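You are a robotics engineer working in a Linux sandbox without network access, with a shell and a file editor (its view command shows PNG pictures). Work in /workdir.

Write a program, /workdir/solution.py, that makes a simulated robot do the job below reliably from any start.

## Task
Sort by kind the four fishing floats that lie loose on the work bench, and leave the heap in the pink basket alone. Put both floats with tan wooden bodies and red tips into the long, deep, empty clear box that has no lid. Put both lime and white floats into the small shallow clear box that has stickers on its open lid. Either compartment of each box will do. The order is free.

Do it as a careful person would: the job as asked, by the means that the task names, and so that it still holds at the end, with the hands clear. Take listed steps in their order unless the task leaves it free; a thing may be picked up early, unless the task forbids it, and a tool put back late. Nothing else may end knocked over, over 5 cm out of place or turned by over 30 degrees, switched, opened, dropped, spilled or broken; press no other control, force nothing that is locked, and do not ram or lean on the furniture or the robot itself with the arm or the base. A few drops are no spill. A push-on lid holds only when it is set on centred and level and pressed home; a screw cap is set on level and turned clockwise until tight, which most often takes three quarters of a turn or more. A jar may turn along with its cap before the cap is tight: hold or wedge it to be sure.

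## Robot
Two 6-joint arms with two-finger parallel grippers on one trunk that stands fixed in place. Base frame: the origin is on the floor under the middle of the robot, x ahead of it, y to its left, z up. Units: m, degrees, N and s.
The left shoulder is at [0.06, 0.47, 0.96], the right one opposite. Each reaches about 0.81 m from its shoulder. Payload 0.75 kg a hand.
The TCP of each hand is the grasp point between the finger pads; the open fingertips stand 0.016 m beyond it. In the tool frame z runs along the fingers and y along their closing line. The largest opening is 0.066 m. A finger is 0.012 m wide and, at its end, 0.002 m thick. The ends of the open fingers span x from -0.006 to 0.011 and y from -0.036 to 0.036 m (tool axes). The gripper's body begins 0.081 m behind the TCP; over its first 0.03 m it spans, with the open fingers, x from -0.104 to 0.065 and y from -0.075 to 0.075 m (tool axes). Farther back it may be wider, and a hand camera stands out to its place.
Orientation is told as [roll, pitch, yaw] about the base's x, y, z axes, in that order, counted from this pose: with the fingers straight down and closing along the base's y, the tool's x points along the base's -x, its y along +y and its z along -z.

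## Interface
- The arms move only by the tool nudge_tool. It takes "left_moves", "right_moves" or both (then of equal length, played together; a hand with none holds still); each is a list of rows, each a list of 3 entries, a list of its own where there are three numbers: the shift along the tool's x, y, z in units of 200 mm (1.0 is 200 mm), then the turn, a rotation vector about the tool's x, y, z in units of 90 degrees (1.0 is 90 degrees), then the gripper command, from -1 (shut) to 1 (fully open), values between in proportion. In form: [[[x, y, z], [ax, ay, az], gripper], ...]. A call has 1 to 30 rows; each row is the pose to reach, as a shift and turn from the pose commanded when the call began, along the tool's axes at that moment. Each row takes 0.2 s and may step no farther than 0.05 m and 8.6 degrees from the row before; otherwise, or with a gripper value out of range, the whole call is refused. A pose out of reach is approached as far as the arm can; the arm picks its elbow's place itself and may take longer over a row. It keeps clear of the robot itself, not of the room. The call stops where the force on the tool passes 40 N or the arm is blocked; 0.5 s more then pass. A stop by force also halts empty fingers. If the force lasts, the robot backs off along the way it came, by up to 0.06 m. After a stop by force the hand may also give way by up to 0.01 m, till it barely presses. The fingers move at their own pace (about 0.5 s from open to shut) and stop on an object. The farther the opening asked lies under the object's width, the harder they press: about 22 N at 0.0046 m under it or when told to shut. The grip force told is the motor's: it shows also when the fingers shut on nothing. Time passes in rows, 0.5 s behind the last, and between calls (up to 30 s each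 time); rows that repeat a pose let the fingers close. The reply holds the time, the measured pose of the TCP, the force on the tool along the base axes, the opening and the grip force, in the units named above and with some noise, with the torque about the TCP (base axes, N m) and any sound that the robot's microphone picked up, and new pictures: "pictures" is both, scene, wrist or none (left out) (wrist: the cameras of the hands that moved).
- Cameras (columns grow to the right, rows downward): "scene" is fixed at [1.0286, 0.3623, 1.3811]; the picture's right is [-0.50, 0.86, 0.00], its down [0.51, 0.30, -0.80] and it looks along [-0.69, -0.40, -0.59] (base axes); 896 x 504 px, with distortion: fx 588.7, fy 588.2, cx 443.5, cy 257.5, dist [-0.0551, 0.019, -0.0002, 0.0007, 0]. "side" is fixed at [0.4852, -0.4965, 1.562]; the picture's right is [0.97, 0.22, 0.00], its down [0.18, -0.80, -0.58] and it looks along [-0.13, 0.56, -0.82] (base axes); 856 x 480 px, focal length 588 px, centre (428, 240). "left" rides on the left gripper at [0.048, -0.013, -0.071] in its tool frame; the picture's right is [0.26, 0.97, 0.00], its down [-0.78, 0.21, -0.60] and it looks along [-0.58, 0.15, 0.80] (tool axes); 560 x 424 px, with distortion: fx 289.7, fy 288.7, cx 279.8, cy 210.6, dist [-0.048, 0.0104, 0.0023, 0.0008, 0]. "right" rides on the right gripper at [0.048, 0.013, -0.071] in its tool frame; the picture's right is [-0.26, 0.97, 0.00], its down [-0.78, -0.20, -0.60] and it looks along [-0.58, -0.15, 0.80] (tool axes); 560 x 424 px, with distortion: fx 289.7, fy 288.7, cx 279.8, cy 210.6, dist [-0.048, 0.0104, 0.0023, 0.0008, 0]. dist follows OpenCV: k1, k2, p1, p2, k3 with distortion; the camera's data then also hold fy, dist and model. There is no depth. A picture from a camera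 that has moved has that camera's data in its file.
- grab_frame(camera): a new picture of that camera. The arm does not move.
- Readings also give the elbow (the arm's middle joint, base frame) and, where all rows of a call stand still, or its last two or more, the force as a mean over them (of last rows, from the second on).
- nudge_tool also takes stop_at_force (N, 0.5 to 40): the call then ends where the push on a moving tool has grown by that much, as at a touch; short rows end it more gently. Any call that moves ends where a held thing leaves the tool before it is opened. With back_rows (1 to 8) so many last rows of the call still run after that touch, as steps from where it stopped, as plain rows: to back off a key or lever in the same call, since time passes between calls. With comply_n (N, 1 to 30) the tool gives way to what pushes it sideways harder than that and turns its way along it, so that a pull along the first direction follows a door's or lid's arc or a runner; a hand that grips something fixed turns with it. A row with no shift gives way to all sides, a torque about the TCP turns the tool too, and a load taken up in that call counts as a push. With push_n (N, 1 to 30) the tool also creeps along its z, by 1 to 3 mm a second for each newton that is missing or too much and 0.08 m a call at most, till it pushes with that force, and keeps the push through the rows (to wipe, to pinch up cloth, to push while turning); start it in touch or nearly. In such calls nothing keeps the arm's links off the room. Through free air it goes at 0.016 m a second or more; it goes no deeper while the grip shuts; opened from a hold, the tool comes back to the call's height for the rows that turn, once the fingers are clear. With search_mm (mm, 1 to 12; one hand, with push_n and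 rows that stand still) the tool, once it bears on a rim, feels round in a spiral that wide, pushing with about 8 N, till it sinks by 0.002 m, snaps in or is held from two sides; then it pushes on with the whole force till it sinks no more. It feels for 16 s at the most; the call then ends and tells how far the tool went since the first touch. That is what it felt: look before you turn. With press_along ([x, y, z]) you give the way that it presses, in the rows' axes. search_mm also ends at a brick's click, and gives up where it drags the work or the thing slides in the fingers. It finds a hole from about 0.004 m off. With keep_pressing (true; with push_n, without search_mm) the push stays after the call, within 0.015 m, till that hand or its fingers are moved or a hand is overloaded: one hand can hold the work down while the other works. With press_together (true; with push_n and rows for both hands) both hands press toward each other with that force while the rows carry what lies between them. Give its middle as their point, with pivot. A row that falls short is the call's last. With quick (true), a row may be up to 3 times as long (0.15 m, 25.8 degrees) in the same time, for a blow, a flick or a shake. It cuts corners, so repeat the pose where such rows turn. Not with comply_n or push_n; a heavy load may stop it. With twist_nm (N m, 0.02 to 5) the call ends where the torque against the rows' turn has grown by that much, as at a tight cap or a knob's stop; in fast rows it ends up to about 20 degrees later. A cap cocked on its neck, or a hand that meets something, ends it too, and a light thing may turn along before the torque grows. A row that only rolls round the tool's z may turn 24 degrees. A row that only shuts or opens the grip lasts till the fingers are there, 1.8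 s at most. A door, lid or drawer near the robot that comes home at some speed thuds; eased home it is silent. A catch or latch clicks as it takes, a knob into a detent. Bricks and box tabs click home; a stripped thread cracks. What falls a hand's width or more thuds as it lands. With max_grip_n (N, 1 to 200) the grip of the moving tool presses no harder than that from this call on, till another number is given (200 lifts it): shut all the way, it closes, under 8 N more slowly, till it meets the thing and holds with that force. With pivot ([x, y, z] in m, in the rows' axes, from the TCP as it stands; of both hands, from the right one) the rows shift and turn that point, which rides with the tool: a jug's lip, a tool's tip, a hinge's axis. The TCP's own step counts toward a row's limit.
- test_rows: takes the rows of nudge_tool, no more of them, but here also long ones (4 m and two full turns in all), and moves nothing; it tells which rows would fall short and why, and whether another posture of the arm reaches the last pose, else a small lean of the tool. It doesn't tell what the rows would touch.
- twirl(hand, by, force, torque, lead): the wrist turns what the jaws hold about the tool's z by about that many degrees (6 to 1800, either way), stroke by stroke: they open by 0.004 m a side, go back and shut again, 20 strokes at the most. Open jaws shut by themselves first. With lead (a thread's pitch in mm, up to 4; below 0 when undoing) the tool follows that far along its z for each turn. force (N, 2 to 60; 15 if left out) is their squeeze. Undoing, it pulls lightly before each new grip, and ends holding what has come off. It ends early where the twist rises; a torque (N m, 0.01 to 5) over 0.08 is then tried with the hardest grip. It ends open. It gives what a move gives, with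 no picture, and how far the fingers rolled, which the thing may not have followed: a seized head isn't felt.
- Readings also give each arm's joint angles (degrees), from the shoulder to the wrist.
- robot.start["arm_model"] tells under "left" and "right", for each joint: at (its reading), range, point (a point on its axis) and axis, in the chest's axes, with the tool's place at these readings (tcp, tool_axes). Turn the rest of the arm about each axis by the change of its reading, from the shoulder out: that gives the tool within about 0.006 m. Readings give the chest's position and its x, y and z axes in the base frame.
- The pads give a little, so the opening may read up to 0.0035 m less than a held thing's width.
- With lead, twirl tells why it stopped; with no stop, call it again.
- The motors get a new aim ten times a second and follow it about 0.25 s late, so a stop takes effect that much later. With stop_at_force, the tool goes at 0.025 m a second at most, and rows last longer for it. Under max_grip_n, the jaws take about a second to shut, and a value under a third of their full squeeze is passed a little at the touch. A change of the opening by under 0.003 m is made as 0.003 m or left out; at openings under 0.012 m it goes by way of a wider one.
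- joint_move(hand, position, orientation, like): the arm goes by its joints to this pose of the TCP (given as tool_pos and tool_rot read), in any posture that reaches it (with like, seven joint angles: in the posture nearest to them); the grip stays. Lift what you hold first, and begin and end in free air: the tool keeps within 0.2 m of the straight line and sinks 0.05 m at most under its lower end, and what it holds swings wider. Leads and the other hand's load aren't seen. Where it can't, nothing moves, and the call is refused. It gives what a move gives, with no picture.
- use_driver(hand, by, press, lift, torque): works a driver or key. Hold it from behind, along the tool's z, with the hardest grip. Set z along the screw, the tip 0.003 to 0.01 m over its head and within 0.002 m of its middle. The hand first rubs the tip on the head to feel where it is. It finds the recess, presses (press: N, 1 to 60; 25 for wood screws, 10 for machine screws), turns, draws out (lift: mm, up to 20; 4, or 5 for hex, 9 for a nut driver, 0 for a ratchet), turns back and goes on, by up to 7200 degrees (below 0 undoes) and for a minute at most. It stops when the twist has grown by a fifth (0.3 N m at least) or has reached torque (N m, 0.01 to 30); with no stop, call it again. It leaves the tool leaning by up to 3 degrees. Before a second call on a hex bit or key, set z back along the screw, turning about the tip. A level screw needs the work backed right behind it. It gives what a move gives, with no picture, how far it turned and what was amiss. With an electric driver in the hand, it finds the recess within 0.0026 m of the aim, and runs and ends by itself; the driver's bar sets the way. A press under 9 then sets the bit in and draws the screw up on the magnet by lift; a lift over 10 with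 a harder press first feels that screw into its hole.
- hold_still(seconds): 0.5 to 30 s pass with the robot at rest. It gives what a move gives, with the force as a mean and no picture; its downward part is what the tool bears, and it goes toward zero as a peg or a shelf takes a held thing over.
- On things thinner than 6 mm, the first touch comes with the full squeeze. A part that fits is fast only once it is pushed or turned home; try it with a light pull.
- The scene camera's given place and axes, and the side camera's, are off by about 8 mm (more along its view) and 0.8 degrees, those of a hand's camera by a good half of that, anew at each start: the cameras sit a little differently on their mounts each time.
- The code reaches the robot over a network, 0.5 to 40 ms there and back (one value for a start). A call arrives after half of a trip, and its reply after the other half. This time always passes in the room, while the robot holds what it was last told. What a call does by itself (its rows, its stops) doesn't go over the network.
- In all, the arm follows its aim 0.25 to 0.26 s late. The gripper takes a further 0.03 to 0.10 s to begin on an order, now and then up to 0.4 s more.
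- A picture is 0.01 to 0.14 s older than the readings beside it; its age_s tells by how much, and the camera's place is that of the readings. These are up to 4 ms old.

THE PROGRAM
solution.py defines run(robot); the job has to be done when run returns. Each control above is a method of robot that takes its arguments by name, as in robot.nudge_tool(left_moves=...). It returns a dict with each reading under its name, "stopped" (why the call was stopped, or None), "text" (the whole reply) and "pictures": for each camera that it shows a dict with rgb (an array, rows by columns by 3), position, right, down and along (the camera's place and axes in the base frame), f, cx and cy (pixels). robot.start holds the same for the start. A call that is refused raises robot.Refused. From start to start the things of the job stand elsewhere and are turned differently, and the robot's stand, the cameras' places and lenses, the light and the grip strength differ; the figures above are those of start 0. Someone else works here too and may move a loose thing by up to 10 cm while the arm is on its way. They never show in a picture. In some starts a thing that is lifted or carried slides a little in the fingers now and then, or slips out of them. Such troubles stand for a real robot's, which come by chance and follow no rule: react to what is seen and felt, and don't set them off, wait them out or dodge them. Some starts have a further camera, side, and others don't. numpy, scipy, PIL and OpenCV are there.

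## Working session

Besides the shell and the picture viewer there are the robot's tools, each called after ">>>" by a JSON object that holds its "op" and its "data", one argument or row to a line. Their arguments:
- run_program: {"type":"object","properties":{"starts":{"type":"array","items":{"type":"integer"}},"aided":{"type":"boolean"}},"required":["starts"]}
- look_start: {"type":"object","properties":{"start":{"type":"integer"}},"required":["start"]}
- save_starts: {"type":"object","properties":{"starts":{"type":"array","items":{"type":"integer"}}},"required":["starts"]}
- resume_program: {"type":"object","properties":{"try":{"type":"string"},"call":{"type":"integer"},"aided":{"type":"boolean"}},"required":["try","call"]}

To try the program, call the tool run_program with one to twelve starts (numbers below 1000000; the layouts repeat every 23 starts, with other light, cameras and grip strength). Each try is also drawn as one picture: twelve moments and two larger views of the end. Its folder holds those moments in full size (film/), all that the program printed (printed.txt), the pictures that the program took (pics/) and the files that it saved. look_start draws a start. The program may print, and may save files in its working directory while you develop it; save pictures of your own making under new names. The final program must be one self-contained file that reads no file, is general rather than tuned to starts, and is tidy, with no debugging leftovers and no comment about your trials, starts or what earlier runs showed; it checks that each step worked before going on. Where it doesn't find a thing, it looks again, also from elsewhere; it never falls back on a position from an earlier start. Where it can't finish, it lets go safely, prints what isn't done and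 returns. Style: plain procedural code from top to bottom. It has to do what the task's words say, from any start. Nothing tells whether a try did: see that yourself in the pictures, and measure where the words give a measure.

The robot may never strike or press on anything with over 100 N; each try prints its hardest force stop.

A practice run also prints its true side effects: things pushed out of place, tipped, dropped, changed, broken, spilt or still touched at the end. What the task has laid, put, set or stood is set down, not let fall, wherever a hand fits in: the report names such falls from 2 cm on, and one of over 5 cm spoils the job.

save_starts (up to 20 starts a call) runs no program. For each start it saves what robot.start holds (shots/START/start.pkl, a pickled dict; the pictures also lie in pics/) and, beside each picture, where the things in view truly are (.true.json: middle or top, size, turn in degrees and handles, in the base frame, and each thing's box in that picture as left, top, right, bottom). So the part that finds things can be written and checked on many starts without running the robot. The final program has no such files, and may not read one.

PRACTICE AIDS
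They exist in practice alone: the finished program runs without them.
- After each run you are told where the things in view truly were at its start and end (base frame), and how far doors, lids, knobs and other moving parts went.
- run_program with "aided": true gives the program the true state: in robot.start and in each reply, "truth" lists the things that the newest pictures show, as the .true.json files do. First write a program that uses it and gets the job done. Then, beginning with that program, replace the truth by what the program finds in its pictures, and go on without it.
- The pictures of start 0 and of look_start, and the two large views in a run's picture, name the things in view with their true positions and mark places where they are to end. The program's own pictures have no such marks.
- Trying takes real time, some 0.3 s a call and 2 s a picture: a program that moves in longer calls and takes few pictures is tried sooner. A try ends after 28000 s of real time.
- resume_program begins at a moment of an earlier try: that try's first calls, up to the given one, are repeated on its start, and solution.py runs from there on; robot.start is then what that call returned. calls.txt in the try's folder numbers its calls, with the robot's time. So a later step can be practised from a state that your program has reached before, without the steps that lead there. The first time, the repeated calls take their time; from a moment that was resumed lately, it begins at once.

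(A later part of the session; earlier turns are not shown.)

>>> {"op": "run_program", "data": {
  "starts": [0],
  "aided": true
}}

```text
start 0: the program ran to its end; ended at 345 s after 191 calls; force stops 0; side effects: none; picture: runs/005_start0/film.png
truly, at the start (base frame, m): wooden float middle [0.609, 0.201, 0.766], turned -57.0 degrees; deep sorting box middle [0.622, 0.085, 0.791], turned -135.0 degrees; wooden float middle [0.513, 0.127, 0.766], turned 22.0 degrees; large lime float middle [0.383, -0.02, 0.767], turned -83.0 degrees; labelled sorting box middle [0.44, -0.168, 0.775], turned -30.0 degrees; large lime float middle [0.325, 0.014, 0.767], turned 9.0 degrees; labelled sorting box lid middle [0.486, -0.088, 0.785], turned to 179.4 degrees (shut 0.0, open 182.0); white jar lid middle [0.654, -0.046, 0.767], turned -135.0 degrees
truly, at the end (base frame, m): wooden float middle [0.601, 0.041, 0.769], turned -42.0 degrees; deep sorting box middle [0.622, 0.085, 0.791], turned -135.0 degrees; wooden float middle [0.579, 0.018, 0.769], turned -36.0 degrees; large lime float middle [0.416, -0.147, 0.77], turned -119.0 degrees; labelled sorting box middle [0.44, -0.168, 0.775], turned -30.0 degrees; large lime float middle [0.467, -0.191, 0.77], turned 6.0 degrees; dish cloth middle [0.474, -0.575, 0.801], its own corners [[0.465, -0.41, 0.801], [0.312, -0.578, 0.802], [0.481, -0.733, 0.801], [0.633, -0.565, 0.801]], 100% lying open; labelled sorting box lid middle [0.486, -0.088, 0.785], turned to 179.6 degrees (shut 0.0, open 182.0)
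truly, parts that move: labelled sorting box lid turns from 0 (shut) to 182 (open) degrees: 179.4 at the start, 179.4 to 179.6 on the way, 179.6 at the end; scale tare button slides from 0 (shut) to 2 (open) mm: -0 at the start, -0 to -0 on the way, -0 at the end; swivel box lid turns from 0 (shut) to 182 (open) degrees: -0 at the start, -0 to -0 on the way, -0 at the end
[52] a wooden float is let go but not seen in the deep box
[83] a lime float is set down in the shallow box
[110] a lime float is set down in the shallow box
[133] setback: the hand is held up on the way down
[138] setback: the hand is held up on the way down
[179] a wooden float is let go but not seen in the deep box
[191] done: both wooden floats lie in the deep box and both lime floats in the shallow box
```

```bash
cd /workdir && cut -c1-210 runs/005_start0/trace.txt | sed -n 1,150p
```

```text
[  0   0.0]    TRUTH wooden float [0.609, 0.201, 0.766] -57.0 4
[  0   0.0]    TRUTH deep sorting box [0.622, 0.085, 0.791] -135.0 0
[  0   0.0]    TRUTH wooden float [0.513, 0.127, 0.766] 22.0 4
[  0   0.0]    TRUTH large lime float [0.383, -0.02, 0.767] -83.0 4
[  0   0.0]    TRUTH labelled sorting box [0.44, -0.168, 0.775] -30.0 0
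[  0   0.0]    TRUTH large lime float [0.325, 0.014, 0.767] 9.0 4
[  3   4.7] drive left n12 at [ 329.  419. 1005.] err [-1.3 -0.7  4.6] dq [ 0.2 -1.2  0.2 -0.  -0.2  0.4] F [13.1, -4.3, 4.7] w 0.0659 (0.0s)
[  4   8.7] drive right n16 at [ 309. -400. 1005.] err [-1.1  0.5  4.6] dq [ 0.2 -1.2  0.1 -0.  -0.2  0.1] F [10.9, 4.3, 3.4] w 0.0659 (0.0s)
[  6   8.7] search_box scene deep 62/62 0.93 [637.  92.  45.] (1.3s)
[  6   8.7] search_box side deep 62/62 0.98 [621.  86.  45.] (1.3s)
[  6   8.7] absorb_box deep NEW [622.1  83.7  44.9] play [-0.  0. -0. -0. -0.  0.] (0.0s)
[  6   8.7] search_box scene shallow 75/75 1.01 [ 455. -161.  -29.] (1.5s)
[  6   8.7] search_box side shallow 67/75 0.95 [ 440. -170.  -29.] (1.4s)
[  6   8.7] absorb_box shallow NEW [ 449.7 -168.4  -29.7] play [ 0.  0. -0. -0.  0. -0.] (0.0s)
[  7  18.5] drive left n17 at [503. 166. 988.] err [-0.5  0.5  0.8] dq [-0.1 -0.2  0.2  0.3  0.  -0.5] F [-23.1, 16.3, -8.3] w 0.0659 (0.0s)
[  9  22.1]    TRUTH swivel box [0.932, 0.06, 0.777] -132.0 0
[  9  22.1] drive left n14 at [586. 204. 947.] err [1.8 1.9 0.8] dq [-0.2  0.3 -0.6 -0.   0.4  0.2] F [-17.3, 7.7, -1.8] w 0.0659 (0.0s)
[ 12  28.9] drive left n27 at [500.  74. 915.] err [-2.1  0.7 -1.3] dq [ 0.1  0.1 -0.  -0.1  0.6  0.3] F [-20.1, 18.5, -3.8] w 0.0659 (0.0s)
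[ 13  28.9] calibrate_mount True [-2.7  0.5 -0.6  0.1 -0.2 -0.2] (0.0s)
[ 13  28.9] match_known_box left deep 44/52 x14 0.63 (0.1s)
[ 13  28.9] search_box left deep 36/56 0.33 [545. 184.  48.] (0.6s)
[ 13  28.9] absorb_box deep [629.   86.2  44.7] play [-0. -0.  0.  0. -0. -0.] (0.0s)
[ 13  28.9] match_known_box left shallow 9/10 x3 0.16 (0.1s)
[ 13  28.9] match_known_box left deep 50/55 x22 0.71 (0.1s)
[ 13  28.9] absorb_box deep [632.   85.3  44.6] play [ 0.5  0.  -0.1  0.  -0.1  0. ] (0.0s)
[ 13  28.9] match_known_box left shallow 20/22 x6 0.31 (0.1s)
[ 13  28.9] absorb_box shallow [ 447.7 -166.1  -30. ] play [ 0.5  0.1 -0.1  0.  -0.1  0.1] (0.0s)
[ 13  28.9] match_known_box left deep 51/58 x16 0.81 (0.1s)
[ 13  28.9] absorb_box deep [630.9  85.1  44.9] play [-0.2  0.2 -0.5  0.1  0.1  0. ] (0.0s)
[ 13  28.9] match_known_box left shallow 5/5 x2 0.07 (0.0s)
[ 13  28.9] calibrate left [ 0.9 -0.2 -0.3 -1.5 -5.  -1.9 -9.8 -2.8  0.3 -3.  -0.1 -0.5 -0.2 -0.1 -0.4] (1.3s)
[ 14  35.0] drive left n21 at [329. 420. 999.] err [-0.6 -0.1 -0.9] dq [-0.1  0.2  0.   0.2  0.2 -0.1] F [13.9, -3.0, 0.2] w 0.0659 (0.0s)
[ 15  37.3] drive right n8 at [ 337. -253.  992.] err [-0.8  0.8  1.9] dq [ 0.1 -0.3 -0.   0.2  0.  -0.2] F [-9.3, -8.4, -4.3] w 0.0659 (0.0s)
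[ 17  41.1] drive right n15 at [ 350. -148.  960.] err [-0.3 -1.3 -0.3] dq [ 0.  -0.1  0.2 -0.2  0.1 -0.1] F [-9.4, -11.0, -2.6] w 0.0659 (0.0s)
[ 20  48.1] drive right n28 at [ 447. -268.  930.] err [ 2.5 -0.4  0.2] dq [-0.2  0.1 -0.1 -0.  -0.4  0.2] F [-10.9, -4.1, 0.0] w 0.0659 (0.0s)
[ 21  48.1] calibrate_mount True [-5.  -4.9  2.2  0.2 -0.  -0. ] (0.1s)
[ 21  48.1] match_known_box right deep 57/62 x19 0.76 (0.1s)
[ 21  48.1] absorb_box deep [628.6  86.5  44.9] play [ 0. -0.  0.  0.  0. -0.] (0.0s)
[ 21  48.1] match_known_box right shallow 47/75 x23 0.68 (0.1s)
[ 21  48.1] search_box right shallow 48/75 0.68 [ 443. -169.  -30.] (0.7s)
[ 21  48.1] absorb_box shallow [ 445.4 -167.1  -30. ] play [ 0.1 -0.   0.   0.   0.  -0. ] (0.0s)
[ 21  48.1] match_known_box right deep 0/0 x0 0.00 (0.0s)
[ 21  48.1] match_known_box right shallow 44/57 x21 0.57 (0.1s)
[ 21  48.1] search_box right shallow 44/57 0.57 [ 444. -167.  -30.] (0.7s)
[ 21  48.1] absorb_box shallow [ 445.3 -167.5  -29.9] play [ 0.1 -0.1  0.2  0.  -0.  -0. ] (0.0s)
[ 21  48.1] match_known_box right deep 62/62 x24 0.81 (0.1s)
[ 21  48.1] absorb_box deep [627.8  86.4  44.9] play [-0.  0. -0.  0.  0. -0.] (0.0s)
[ 21  48.1] match_known_box right shallow 58/73 x28 0.79 (0.1s)
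[ 21  48.1] search_box right shallow 62/73 0.83 [ 446. -166.  -29.] (0.7s)
[ 21  48.1] absorb_box shallow [ 445.4 -167.6  -29.8] play [-0.1 -0.   0.   0.   0.  -0. ] (0.0s)
[ 21  48.1] calibrate right [-1.1 -0.2  0.1  2.7  1.8  4.2  9.6 -1.2  0.1 -5.  -5.   2.1  0.2  0.  -0.1] (3.1s)
[ 21  48.1] match_known_box scene deep 62/62 x24 0.93 (0.1s)
[ 21  48.1] absorb_box deep [629.8  86.4  44.9] play [-0.2 -0.1  0.  -0.   0.1  0. ] (0.0s)
[ 21  48.1] match_known_box scene shallow 75/75 x35 1.01 (0.1s)
[ 21  48.1] absorb_box shallow [ 446.6 -167.6  -29.7] play [-0.2 -0.1  0.   0.   0.   0. ] (0.0s)
[ 21  48.1] see_floats scene wooden [618.1 202.7 766.4] 300 L0.91 S0.7 | wooden [521.9 128.9 766.4] 21 L0.87 S0.6 | lime [329.9  15.2 766.4] 7 L0.90 S0.6 | lime [390.  -14.8 766.4] 276 L0.89 S0.7 (0.3s)
[ 21  48.1] match_known_box side deep 62/62 x24 0.98 (0.1s)
[ 21  48.1] absorb_box deep [630.   86.8  44.9] play [ 0.  0. -0.  0. -0. -0.] (0.0s)
[ 21  48.1] match_known_box side shallow 65/75 x30 0.94 (0.1s)
[ 21  48.1] absorb_box shallow [ 447.7 -166.8  -29.6] play [-0.  -0.1  0.1 -0.  -0.   0. ] (0.0s)
[ 21  48.1] see_floats side lime [390.2 -14.5 766.4] 276 L0.94 S0.8 | lime [328.1  15.8 766.4] 10 L0.91 S0.7 | wooden [520.1 129.  766.4] 23 L0.84 S0.5 | wooden [617.2 202.5 766.4] 305 L0.83 S0.6 (0.4s)
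[ 21  48.1] plan_transfer left g 0.9 [  4.  -0. -17.  30.] r 7.0 deep [ -8.  -3.  34. -47. -15.   8.] fall 11 (2.7s)
[ 22  58.3] drive right n14 at [ 310. -400. 1000.] err [-0.3 -0.1  0.4] dq [ 0.2  0.1 -0.2 -0.2  0.3  0.2] F [11.0, 4.6, 1.9] w 0.0659 (0.0s)
[ 23  62.3] drive left n16 at [570. 271. 887.] err [-3.7  1.3 -0.6] dq [ 0.1 -0.5  0.9 -0.4  0.   0.3] F [-18.2, 6.2, 0.0] w 0.0659 (0.0s)
[ 24  62.3] match_known_box left deep 35/43 x12 0.50 (0.1s)
[ 24  62.3] search_box left deep 34/43 0.50 [628.  83.  44.] (0.6s)
[ 24  62.3] absorb_box deep [631.2  86.3  44.8] play [ 0.1  0.8  0.1  0.  -0.   0.2] (0.0s)
[ 24  62.3] match_known_box left shallow 0/0 x0 0.00 (0.0s)
[ 24  62.3] see_floats left wooden [617.5 199.8 766.4] 303 L0.88 S0.8 (0.3s)
[ 24  62.3] plan_grasp left g 0.9 [  4.  -0. -17.  30.] (0.0s)
[ 25  67.2] drive left n15 at [618. 199. 813.] err [ 0.  -0.1 -2.8] dq [ 0.   0.1  0.5 -0.  -0.7 -0.3] F [4.7, -2.0, 5.1] w 0.0300 (0.0s)
[ 26  67.2] match_known_box left deep 11/16 x4 0.13 (0.1s)
[ 26  67.2] search_box left deep 15/42 0.16 [708.  86. 132.] (0.7s)
[ 26  67.2] absorb_box deep [631.1  86.3  44.8] play [ 0.   0.   0.2 -0.  -0.   0. ] (0.0s)
[ 26  67.2] match_known_box left shallow 0/0 x0 0.00 (0.0s)
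[ 26  67.2] see_floats left wooden [614.2 202.8 766.4] 303 L0.89 S0.9 (0.0s)
[ 26  67.2] plan_grasp left g 0.8 [  3.   0. -17.  30.] (0.1s)
[ 27  69.5] drive left n3 at [614. 200. 796.] err [-0.3 -2.  -0. ] dq [ 0.1  0.4 -0.7  0.3  0.6 -0.2] F [4.6, -2.5, 4.6] w 0.0300 (0.0s)
[ 28  70.6] drive left n2 at [612. 202. 788.] err [-2.9  0.2 -7.9] dq [ 0.1  0.3  0.8  0.  -0.7 -0.2] F [20.7, -9.0, -2.6] w 0.0300 (0.0s)
[ 29  71.8] drive left n2 at [614. 202. 792.] err [-0.6 -0.6 -4. ] dq [ 0.1  0.5 -0.2 -0.  -0.  -0. ] F [-7.6, 2.1, -5.1] w 0.0300 (0.0s)
[ 30  72.9] drive left n2 at [609. 204. 785.] err [ -5.7   1.4 -10.6] dq [ 0.1  0.5  0.9 -0.1 -0.  -0. ] F [24.5, -11.3, -3.3] w 0.0300 (0.0s)
[ 31  74.0] drive left n2 at [615. 202. 780.] err [ 0.6 -0.6  0.1] dq [ 0.1  0.1 -0.3 -0.1  0.  -0. ] F [-20.4, 7.4, 6.1] w 0.0300 (0.0s)
[ 32  75.2] drive left n2 at [616. 201. 780.] err [ 1.7 -1.1  5.3] dq [-0.1 -0.6  0.4  0.4 -0.5 -0.4] F [18.3, -6.6, 12.3] w 0.0302 (0.0s)
[ 32  75.2] lower short 5.6 (0.0s)
[ 34  78.3]    TRUTH wooden float [0.61, 0.201, 0.766] -56.0 4
[ 34  78.3] set_fingers left 0.000 -> 0.0113 13.3N z 780.1 (0.0s)
[ 35  79.8]    TRUTH wooden float [0.607, 0.204, 0.784] -56.0 3
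[ 35  79.8] drive left n4 at [613. 204. 797.] err [ -1.8   1.3 -10.5] dq [-0.1  1.2 -0.5  0.1  0.4  0.1] F [-2.1, 1.5, -7.2] w 0.0113 (0.0s)
[ 36  79.8] see_held_float (array([ 4. , -0. , 10.9]), array([-0.96, -0.  ,  0.3 ])) -> (array([7.3, 0. , 9.6]), array([-0.97, -0.  ,  0.23]), np.float64(0.79)) (0.1s)
[ 36  79.8] plan_release r 5.5 deep [ -8.  -2.  35. -50. -14.   7.] fall 12 (0.1s)
[ 36  79.8] carry_height 0.865 (0.1s)
[ 37  84.3]    TRUTH wooden float [0.602, 0.038, 0.845] -47.0 21
[ 37  84.3] drive left n17 at [604.  42. 858.] err [-1.   2.1 -6.8] dq [ 0.   0.2  0.7 -0.5 -0.3  0.2] F [-23.4, 17.7, 1.9] w 0.0113 (0.0s)
[ 38  84.3] see_held_float (array([7.3, 0. , 9.6]), array([-0.97, -0.  ,  0.23])) -> (array([ 6.2,  0. , 10.1]), array([-0.98,  0.02,  0.18]), np.float64(0.72)) (0.1s)
[ 38  84.3] match_known_box left deep 25/28 x10 0.31 (0.1s)
[ 38  84.3] absorb_box deep [630.7  87.   44.8] play [ 0.6 -0.9 -0.6  0.  -0.1 -0.1] (0.0s)
[ 38  84.3] match_known_box left shallow 4/4 x2 0.08 (0.0s)
[ 38  84.3] plan_release r 5.6 deep [ -9.  -0.  35. -49. -14.   7.] fall 12 (0.1s)
[ 39  86.3]    TRUTH wooden float [0.6, 0.04, 0.839] -47.0 21
[ 39  86.3] drive left n4 at [604.  43. 852.] err [-1.6  1.  -4.7] dq [-0.1  0.   0.6  0.4 -0.2 -0.4] F [4.6, -3.3, 5.0] w 0.0113 (0.0s)
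[ 40  87.5]    TRUTH wooden float [0.604, 0.038, 0.844] -47.0 22
[ 40  87.5] drive left n2 at [606.  41. 857.] err [ 1.5 -0.7  0.1] dq [ 0.   0.2 -0.2 -0.2 -0.4  0.3] F [3.2, -1.4, 3.7] w 0.0113 (0.0s)
[ 41  88.6]    TRUTH wooden float [0.601, 0.038, 0.843] -47.0 21
[ 41  88.6] drive left n2 at [604.  41. 856.] err [-0.6 -0.7 -1. ] dq [-0.  -0.1  0.4  0.4 -0.4 -0.3] F [24.6, -17.4, -4.5] w 0.0113 (0.0s)
[ 42  89.8]    TRUTH wooden float [0.6, 0.04, 0.83] -47.0 21
[ 42  89.8] drive left n2 at [605.  42. 844.] err [ 0.  -0.5  0.2] dq [ 0.   0.2 -0.4 -0.1  0.3 -0. ] F [6.3, -4.1, 4.6] w 0.0113 (0.0s)
[ 43  90.9]    TRUTH wooden float [0.6, 0.041, 0.819] -47.0 21
[ 43  90.9] drive left n2 at [605.  42. 833.] err [-0.4 -0.3  0.9] dq [ 0.  -0.2  0.3  0.1 -0.2  0.1] F [4.9, -3.2, 4.3] w 0.0113 (0.0s)
[ 44  92.1]    TRUTH wooden float [0.6, 0.041, 0.806] -47.0 21
[ 44  92.1] drive left n2 at [605.  42. 820.] err [-0.1 -0.5 -0. ] dq [ 0.   0.2 -0.4  0.1  0.3  0.1] F [5.0, -4.0, 4.9] w 0.0113 (0.0s)
[ 45  93.2]    TRUTH wooden float [0.599, 0.041, 0.794] -47.0 21
[ 45  93.2] drive left n2 at [604.  42. 808.] err [-0.6 -0.3 -0.3] dq [ 0.  -0.   0.1  0.1  0.   0. ] F [6.0, -4.5, 4.2] w 0.0113 (0.0s)
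[ 46  94.4]    TRUTH wooden float [0.599, 0.041, 0.786] -47.0 21
[ 46  94.4] drive left n2 at [604.  42. 800.] err [-1.  -0.  -0.3] dq [ 0.  -0.  -0.   0.1  0.3  0. ] F [-10.0, 7.1, 4.6] w 0.0113 (0.0s)
[ 47  95.5]    TRUTH wooden float [0.599, 0.041, 0.782] -47.0 21
[ 47  95.5] drive left n2 at [605.  42. 796.] err [-0.3 -0.5  1. ] dq [ 0.  -0.1 -0.   0.1  0.1 -0. ] F [5.4, -3.3, 4.7] w 0.0113 (0.0s)
[ 48  96.7]    TRUTH wooden float [0.599, 0.041, 0.779] -47.0 21
[ 48  96.7] drive left n2 at [604.  41. 794.] err [-0.5 -0.6  0.9] dq [ 0.  -0.1  0.1  0.1  0.  -0. ] F [5.2, -3.5, 5.6] w 0.0113 (0.0s)
[ 48  96.7] lower short 0.9 (0.1s)
[ 49  97.8]    TRUTH wooden float [0.598, 0.038, 0.769] -48.0 45
[ 49  97.8] set_fingers left 0.021 -> 0.0213 0.1N z 791.5 (0.0s)
[ 50 100.4] drive left n9 at [605.  42. 868.] err [ 0.5 -0.5 -2.1] dq [-0.   0.2  0.   0.2 -0.4  0.1] F [-0.4, -1.1, -8.3] w 0.0213 (0.0s)
[ 51 101.7] set_fingers left 0.066 -> 0.0656 0.0N z 871.1 (0.0s)
[ 52 101.7] match_known_box left deep 26/28 x8 0.33 (0.1s)
[ 52 101.7] absorb_box deep [630.3  87.5  44.9] play [ 0.5 -0.9 -0.2 -0.  -0.1 -0.1] (0.0s)
[ 52 101.7] match_known_box left shallow 4/5 x2 0.07 (0.0s)
[ 52 101.7] see_floats left  (0.0s)
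[ 52 101.7] PRINT a wooden float is let go but not seen in the deep box
[ 54 108.1] drive left n24 at [ 330.  419. 1011.] err [-0.5 -0.9 10.9] dq [ 0.  -1.9 -0.3  0.3 -0.  -0.4] F [14.5, -3.8, 1.4] w 0.0656 (0.0s)
[ 56 108.1] match_known_box scene deep 62/62 x24 0.93 (0.1s)
[ 56 108.1] absorb_box deep [630.5  87.5  44.8] play [-0.1 -0.   0.   0.   0.1 -0. ] (0.0s)
[ 56 108.1] match_known_box scene shallow 74/75 x35 1.00 (0.1s)
[ 56 108.1] absorb_box shallow [ 447.5 -166.9  -29.6] play [-0.1  0.1 -0.   0.   0.   0. ] (0.0s)
[ 56 108.1] see_floats scene wooden [604.3  38.9 766.4] 309 L0.90 S0.6 | wooden [522.8 129.2 766.4] 22 L0.87 S0.6 | lime [331.1  15.7 766.4] 8 L0.90 S0.6 | lime [391.  -14.4 766.4] 276 L0.89 S0.7 (0.3s)
[ 56 108.1] match_known_box side deep 62/62 x24 0.98 (0.1s)
[ 56 108.1] absorb_box deep [630.9  87.3  44.8] play [ 0.   0.1 -0.1  0.   0.   0. ] (0.0s)
[ 56 108.1] match_known_box side shallow 67/75 x32 0.95 (0.1s)
[ 56 108.1] absorb_box shallow [ 448.2 -166.5  -29.5] play [-0.1 -0.   0.  -0.  -0.   0. ] (0.0s)
[ 56 108.1] see_floats side lime [391.1 -14.4 766.4] 277 L0.94 S0.7 | lime [329.   15.8 766.4] 10 L0.91 S0.7 | wooden [606.5  42.5 766.4] 315 L0.83 S0.6 | wooden [521.1 128.9 766.4] 23 L0.84 S0.5 (0.5s)
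[ 56 108.1] plan_transfer right g 0.2 [ 1.  1. -3. 29.] r 1.9 shallow [ 18.  -0.   1. -31.  11.   6.] fall 7 (3.5s)
[ 57 117.2] drive right n18 at [401. -60. 902.] err [ 0.7  0.2 -2.2] dq [-0.1  0.2  0.   0.2 -0.2 -0. ] F [-12.3, -16.3, -1.2] w 0.0659 (0.0s)
[ 58 117.2] match_known_box right deep 2/2 x0 0.09 (0.1s)
[ 58 117.2] match_known_box right shallow 18/18 x7 0.29 (0.1s)
[ 58 117.2] absorb_box shallow [ 448.2 -166.5  -29.6] play [-0.   0.   0.1 -0.  -0.   0.1] (0.0s)
[ 58 117.2] see_floats right lime [391.4 -14.9 766.4] 276 L0.91 S0.7 | lime [329.2  15.4 766.4] 10 L0.88 S0.6 | wooden [520.3 128.7 766.4] 28 L0.83 S0.5 (0.2s)
[ 58 117.2] plan_grasp right g 0.2 [ 1.  1. -3. 29.] (0.1s)
[ 59 120.7] drive right n11 at [389. -13. 814.] err [-2.4 -1.6 -0.8] dq [ 0.2  0.   0.1 -0.2  0.6  0. ] F [2.3, 3.3, 4.7] w 0.0289 (0.0s)
[ 60 120.7] match_known_box right deep 0/0 x0 0.01 (0.0s)
[ 60 120.7] match_known_box right shallow 5/6 x1 0.06 (0.0s)
[ 60 120.7] see_floats right lime [391.6 -14.5 766.4] 277 L0.93 S0.9 (0.1s)
```

View /workdir/runs/005_start0/film.png

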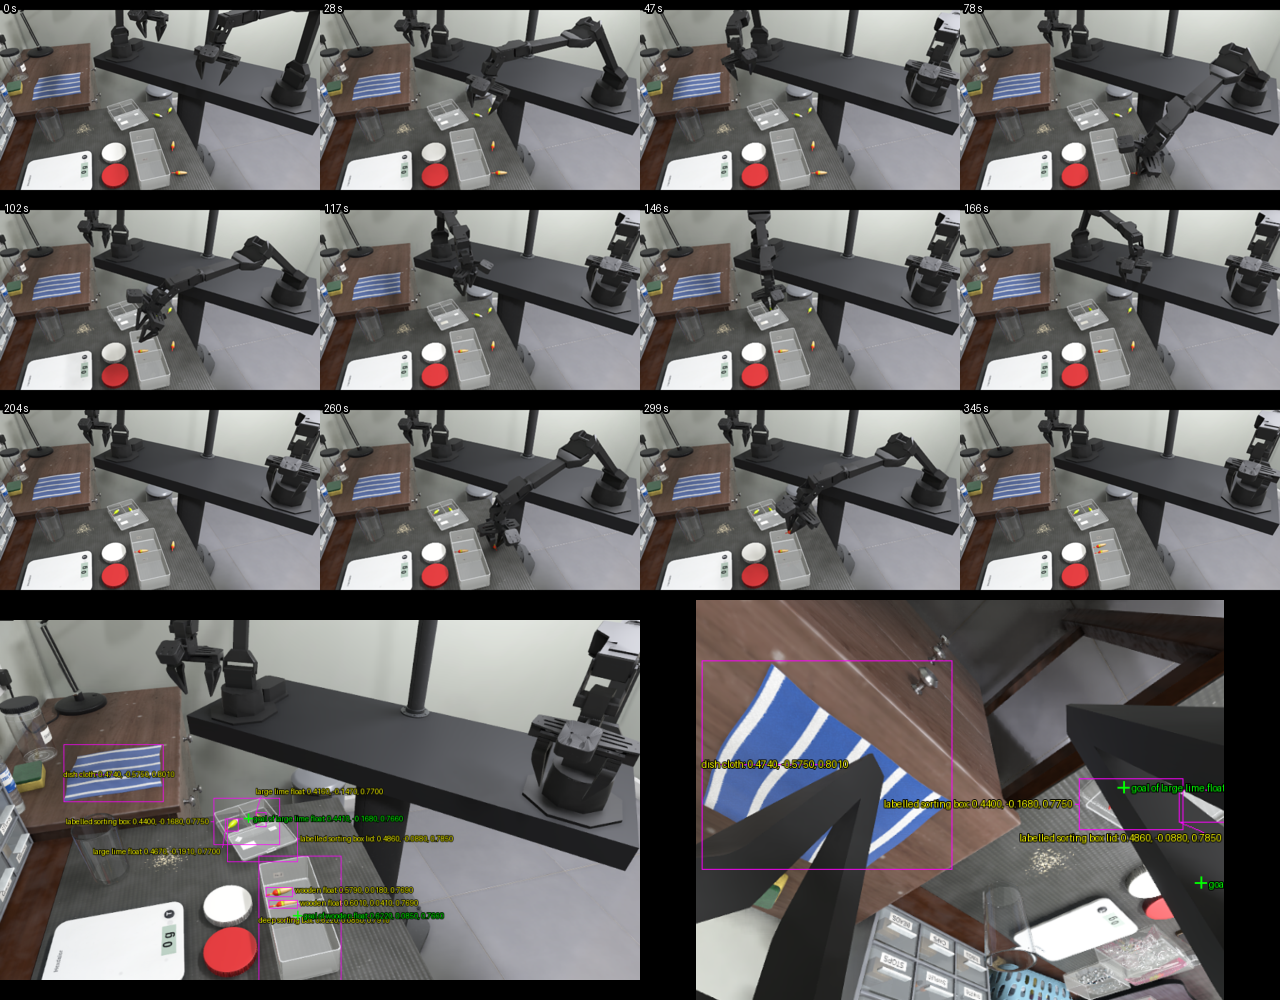

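```bash
cd /workdir && grep -v "match_known\|absorb_box\|search_box" runs/005_start0/trace.txt | cut -c1-190 | awk -F'[][ ]+' '$2>=112 && $2<=150' ; tail -3 runs/005_start0/trace.txt
```

```text
[113 204.0] see_floats scene wooden [604.7  38.2 766.4] 309 L0.90 S0.6 | wooden [523.  128.5 766.4] 22 L0.87 S0.6 | lime [ 467.7 -194.4  766.4] 2 L0.92 S0.7 | lime [ 422.4 -145.4  766.4] 243
[113 204.0] see_floats side lime [ 425.5 -141.5  766.4] 240 L0.94 S0.8 | lime [ 470.7 -189.   766.4] 6 L0.92 S0.7 | wooden [607.   41.8 766.4] 315 L0.83 S0.6 | wooden [521.5 128.  766.4] 23 
[113 204.0] plan_transfer left g 0.5 [ -1.  -0. -11.  29.] r 6.1 deep [ -5.  -3.  34. -59. -15.   3.] fall 8 (3.8s)
[114 213.4] drive left n18 at [461. 104. 898.] err [-0.1 -0.7  2. ] dq [-0.1 -0.2  0.   0.5 -0.1 -0.2] F [-15.7, 17.0, -1.5] w 0.0656 (0.0s)
[115 213.4] see_floats left wooden [521.7 127.3 766.4] 22 L0.90 S0.7 (0.2s)
[115 213.4] plan_grasp left g 0.5 [ -1.  -0. -11.  29.] (0.0s)
[116 217.0] drive left n12 at [522. 128. 813.] err [-1.1  0.6 -2.7] dq [-0.   0.2  0.2  0.2 -0.  -0. ] F [0.6, -1.2, 5.7] w 0.0302 (0.0s)
[117 217.0] see_floats left wooden [521.8 125.7 766.4] 22 L0.89 S0.9 (0.0s)
[117 217.0] plan_grasp left g 0.6 [ -1.  -0. -11.  29.] (0.0s)
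[118 218.5] drive left n3 at [525. 126. 796.] err [ 1.3 -0.3  1. ] dq [ 0.1  0.  -0.2 -0.5 -0.1 -0. ] F [-11.6, 9.6, 3.8] w 0.0302 (0.0s)
[119 219.6] drive left n2 at [523. 126. 794.] err [-1.  -0.4 -1. ] dq [ 0.1  0.   0.1  0.1 -0.   0.3] F [3.5, -4.2, 3.6] w 0.0302 (0.0s)
[120 220.8] drive left n2 at [524. 126. 797.] err [ 0.3 -0.2  1.1] dq [ 0.   0.2 -0.6 -0.1  0.7  0.3] F [-12.8, 9.9, -1.4] w 0.0302 (0.0s)
[121 221.9] drive left n2 at [524. 127. 787.] err [0.8 0.5 1.6] dq [ 0.  -0.1 -0.1 -0.4  0.1  0.1] F [3.9, -3.0, 5.6] w 0.0302 (0.0s)
[122 223.1] drive left n2 at [524. 126. 780.] err [ 0.5 -0.3  0.6] dq [-0.   0.1 -0.2  0.   0.1  0.3] F [3.7, -2.9, 5.0] w 0.0302 (0.0s)
[123 224.7] drive left n2 at [524. 126. 779.] err [-0.  -0.2  4. ] dq [ 0.2 -0.4  0.  -0.4  0.4  0.5] F [1.0, -3.2, 12.1] w 0.0284 (0.0s)
[124 225.9] drive left n2 at [524. 126. 779.] err [ 0.1 -0.2  4.6] dq [ 0.2 -0.3 -0.2 -0.5  0.6  0.5] F [-9.0, 6.1, 11.4] w 0.0284 (0.0s)
[124 225.9] lower short 4.6 (0.1s)
[126 228.7]    TRUTH wooden float [0.512, 0.128, 0.766] 23.0 4
[126 228.7] set_fingers left 0.000 -> 0.0113 13.7N z 780.0 (0.0s)
[127 230.3]    TRUTH wooden float [0.508, 0.13, 0.779] 23.0 3
[127 230.3] drive left n4 at [520. 128. 792.] err [ -3.6   1.8 -15.4] dq [ 0.2  1.4  0.2 -0.3 -0.2  0.3] F [2.8, -2.6, -8.5] w 0.0113 (0.0s)
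[128 230.3] see_held_float (array([ 4. , -0. , 10.5]), array([-0.98,  0.  ,  0.2 ])) -> (array([ 6.5,  0. , 10.8]), array([-0.99,  0.06,  0.11]), np.float64(0.89)) (0.0s)
[128 230.3] plan_release r 5.1 deep [ -7.  -3.  34. -61. -15.   3.] fall 10 (0.1s)
[128 230.3] carry_height 0.865 (0.1s)
[129 236.0]    TRUTH wooden float [0.59, 0.032, 0.852] -43.0 26
[130 236.9]    TRUTH wooden float [0.593, 0.029, 0.852] -45.0 27
[130 236.9] drive left n25 at [597.  32. 865.] err [-1.4 -0.4 -0.3] dq [ 0.1  0.2 -0.4  0.   0.7 -0.1] F [-24.3, 17.3, 1.9] w 0.0113 (0.0s)
[131 236.9] see_held_float (array([ 6.5,  0. , 10.8]), array([-0.99,  0.06,  0.11])) -> (array([ 5.7,  0. , 11.6]), array([-0.99,  0.04,  0.12]), np.float64(0.74)) (0.0s)
[131 236.9] plan_release r 5.0 deep [ -7.  -3.  34. -61. -15.   3.] fall 10 (0.1s)
[132 238.8]    TRUTH wooden float [0.593, 0.032, 0.843] -45.0 27
[132 238.8] drive left n4 at [598.  34. 855.] err [ 0.7 -0.2 -1.6] dq [-0.   0.1  0.1  0.1 -0.5 -0.2] F [7.7, -6.9, 4.6] w 0.0113 (0.0s)
[133 240.0]    TRUTH wooden float [0.593, 0.031, 0.835] -45.0 27
[133 240.0] drive left n2 at [598.  33. 848.] err [ 0.8 -1.3  4.6] dq [-0.1 -0.1 -0.6  0.5  0.3 -0.4] F [4.2, -3.3, 5.5] w 0.0113 (0.0s)
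[133 240.0] lower short 57.2 (0.0s)
[133 240.0] PRINT setback: the hand is held up on the way down
[133 240.0] plan_release r 0.2 [0.522 0.126 0.766] [86.  4.  6. -3.  3.  1.] fall 1 (0.1s)
[133 240.0] carry_height 0.865 (0.1s)
[134 245.8]    TRUTH wooden float [0.515, 0.127, 0.854] 46.0 8
[135 246.9]    TRUTH wooden float [0.51, 0.133, 0.854] 51.0 7
[135 246.9] drive left n26 at [521. 134. 866.] err [0.1 0.8 0.8] dq [ 0.   0.2 -0.6 -0.3  0.8  0.1] F [11.5, -9.5, -5.2] w 0.0113 (0.0s)
[136 246.9] see_held_float (array([ 5.7,  0. , 11.6]), array([-0.99,  0.04,  0.12])) -> (array([ 5.9,  0. , 11.3]), array([-1.  ,  0.  ,  0.06]), np.float64(0.83)) (0.0s)
[136 246.9] plan_release r 0.2 [0.522 0.126 0.766] [87.  4.  6. -3.  3.  1.] fall 1 (0.1s)
[137 248.7]    TRUTH wooden float [0.509, 0.131, 0.846] 52.0 8
[137 248.7] drive left n4 at [520. 133. 858.] err [-0.7 -0.3  1.5] dq [-0.  -0.5  0.6  0.3 -0.4  0. ] F [3.2, -3.6, 6.7] w 0.0113 (0.0s)
[138 249.8]    TRUTH wooden float [0.511, 0.131, 0.839] 52.0 8
[138 249.8] drive left n2 at [522. 133. 851.] err [ 1.1 -0.3  4.7] dq [-0.1 -0.4 -0.2  0.2  0.1 -0.1] F [1.1, -2.5, 5.2] w 0.0113 (0.0s)
[138 249.8] lower short 72.3 (0.0s)
[138 249.8] PRINT setback: the hand is held up on the way down
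[138 249.8] plan_release r 0.2 [0.522 0.126 0.766] [88.  1.  6. -3.  1.  1.] fall 1 (0.0s)
[138 249.8] carry_height 0.820 (0.0s)
[139 251.7]    TRUTH wooden float [0.511, 0.13, 0.812] 53.0 10
[139 251.7] drive left n4 at [522. 132. 824.] err [ 1.2 -0.4  4.5] dq [ 0.1 -0.2 -0.6 -0.4  0.5 -0.1] F [4.6, -2.7, 5.6] w 0.0113 (0.0s)
[140 251.7] see_held_float (array([ 5.9,  0. , 11.3]), array([-1.  ,  0.  ,  0.06])) -> (array([ 6.7,  0. , 10.1]), array([-0.99,  0.04,  0.11]), np.float64(0.84)) (0.1s)
[140 251.7] plan_release r 0.4 [0.522 0.126 0.766] [87.  1.  6. -3.  1.  1.] fall 2 (0.1s)
[141 253.4]    TRUTH wooden float [0.51, 0.131, 0.799] 52.0 10
[141 253.4] drive left n4 at [522. 133. 812.] err [-0.4  0.4  0. ] dq [-0.2 -0.1  0.2  0.5 -0.1 -0.2] F [3.8, -2.1, 5.0] w 0.0113 (0.0s)
[142 254.6]    TRUTH wooden float [0.511, 0.13, 0.788] 52.0 9
[142 254.6] drive left n2 at [522. 132. 800.] err [ 0.2 -0.2 -0.3] dq [ 0.1 -0.1  0.2 -0.2 -0.3  0.3] F [4.6, -2.1, 5.2] w 0.0113 (0.0s)
[143 255.7]    TRUTH wooden float [0.51, 0.128, 0.777] 52.0 10
[143 255.7] drive left n2 at [521. 130. 790.] err [-0.7 -2.4  0.4] dq [ 0.1  0.  -0.1  0.5 -0.1  0. ] F [3.5, -2.5, 5.6] w 0.0113 (0.0s)
[144 256.9]    TRUTH wooden float [0.509, 0.131, 0.77] 52.0 9
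[144 256.9] drive left n2 at [521. 133. 782.] err [-1.2  0.4 -1.6] dq [-0.   0.3 -0.3  0.2  0.5 -0. ] F [-6.7, 5.6, 3.6] w 0.0113 (0.0s)
[145 258.0]    TRUTH wooden float [0.51, 0.132, 0.767] 52.0 9
[145 258.0] drive left n2 at [522. 133. 779.] err [-0.1  0.7  0.2] dq [-0.  -0.2  0.4 -0.1 -0.3 -0. ] F [-8.4, 6.3, 5.3] w 0.0113 (0.0s)
[145 258.0] lower short 0.6 (0.1s)
[146 259.6]    TRUTH wooden float [0.51, 0.13, 0.766] 52.0 4
[146 259.6] set_fingers left 0.021 -> 0.0213 0.1N z 779.0 (0.0s)
[147 262.3] drive left n10 at [522. 132. 871.] err [ 0.3 -1.8  0.7] dq [-0.  -0.  -0.1  0.4 -0.3  0.2] F [0.5, -0.8, -8.1] w 0.0213 (0.0s)
[148 263.9] set_fingers left 0.066 -> 0.0659 0.0N z 872.0 (0.0s)
[149 268.7] drive left n20 at [ 330.  418. 1008.] err [-0.5 -1.5  8.4] dq [ 0.1 -1.4 -0.3  0.4  0.1  0. ] F [12.5, -3.5, 1.8] w 0.0659 (0.0s)
[191 345.0] left [ 0.5 -1.   0.2 -1.3 -5.  -2.4 -8.4 -3.9 -9.2 -2.5 -0.3  0.  -0.3 -0.5 -0.5] [[-0.02, -1.35, -0.32, 0.02, -0.44, -0.04], [0.13, -0.6, -0.17, -0.12, 0.41, -0.04]]
[191 345.0] right [-1.1 -0.6  0.5  2.7  1.8  4.2 14.   0.2 -0.5 -5.1 -4.9  2.1  0.2  0.1 -0.1] [[-0.3, -1.45, -0.66, -0.1, 0.14, -0.08], [0.12, -0.26, 0.14, 0.15, 0.14, 0.32]]
[191 345.0] cpu 51
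```

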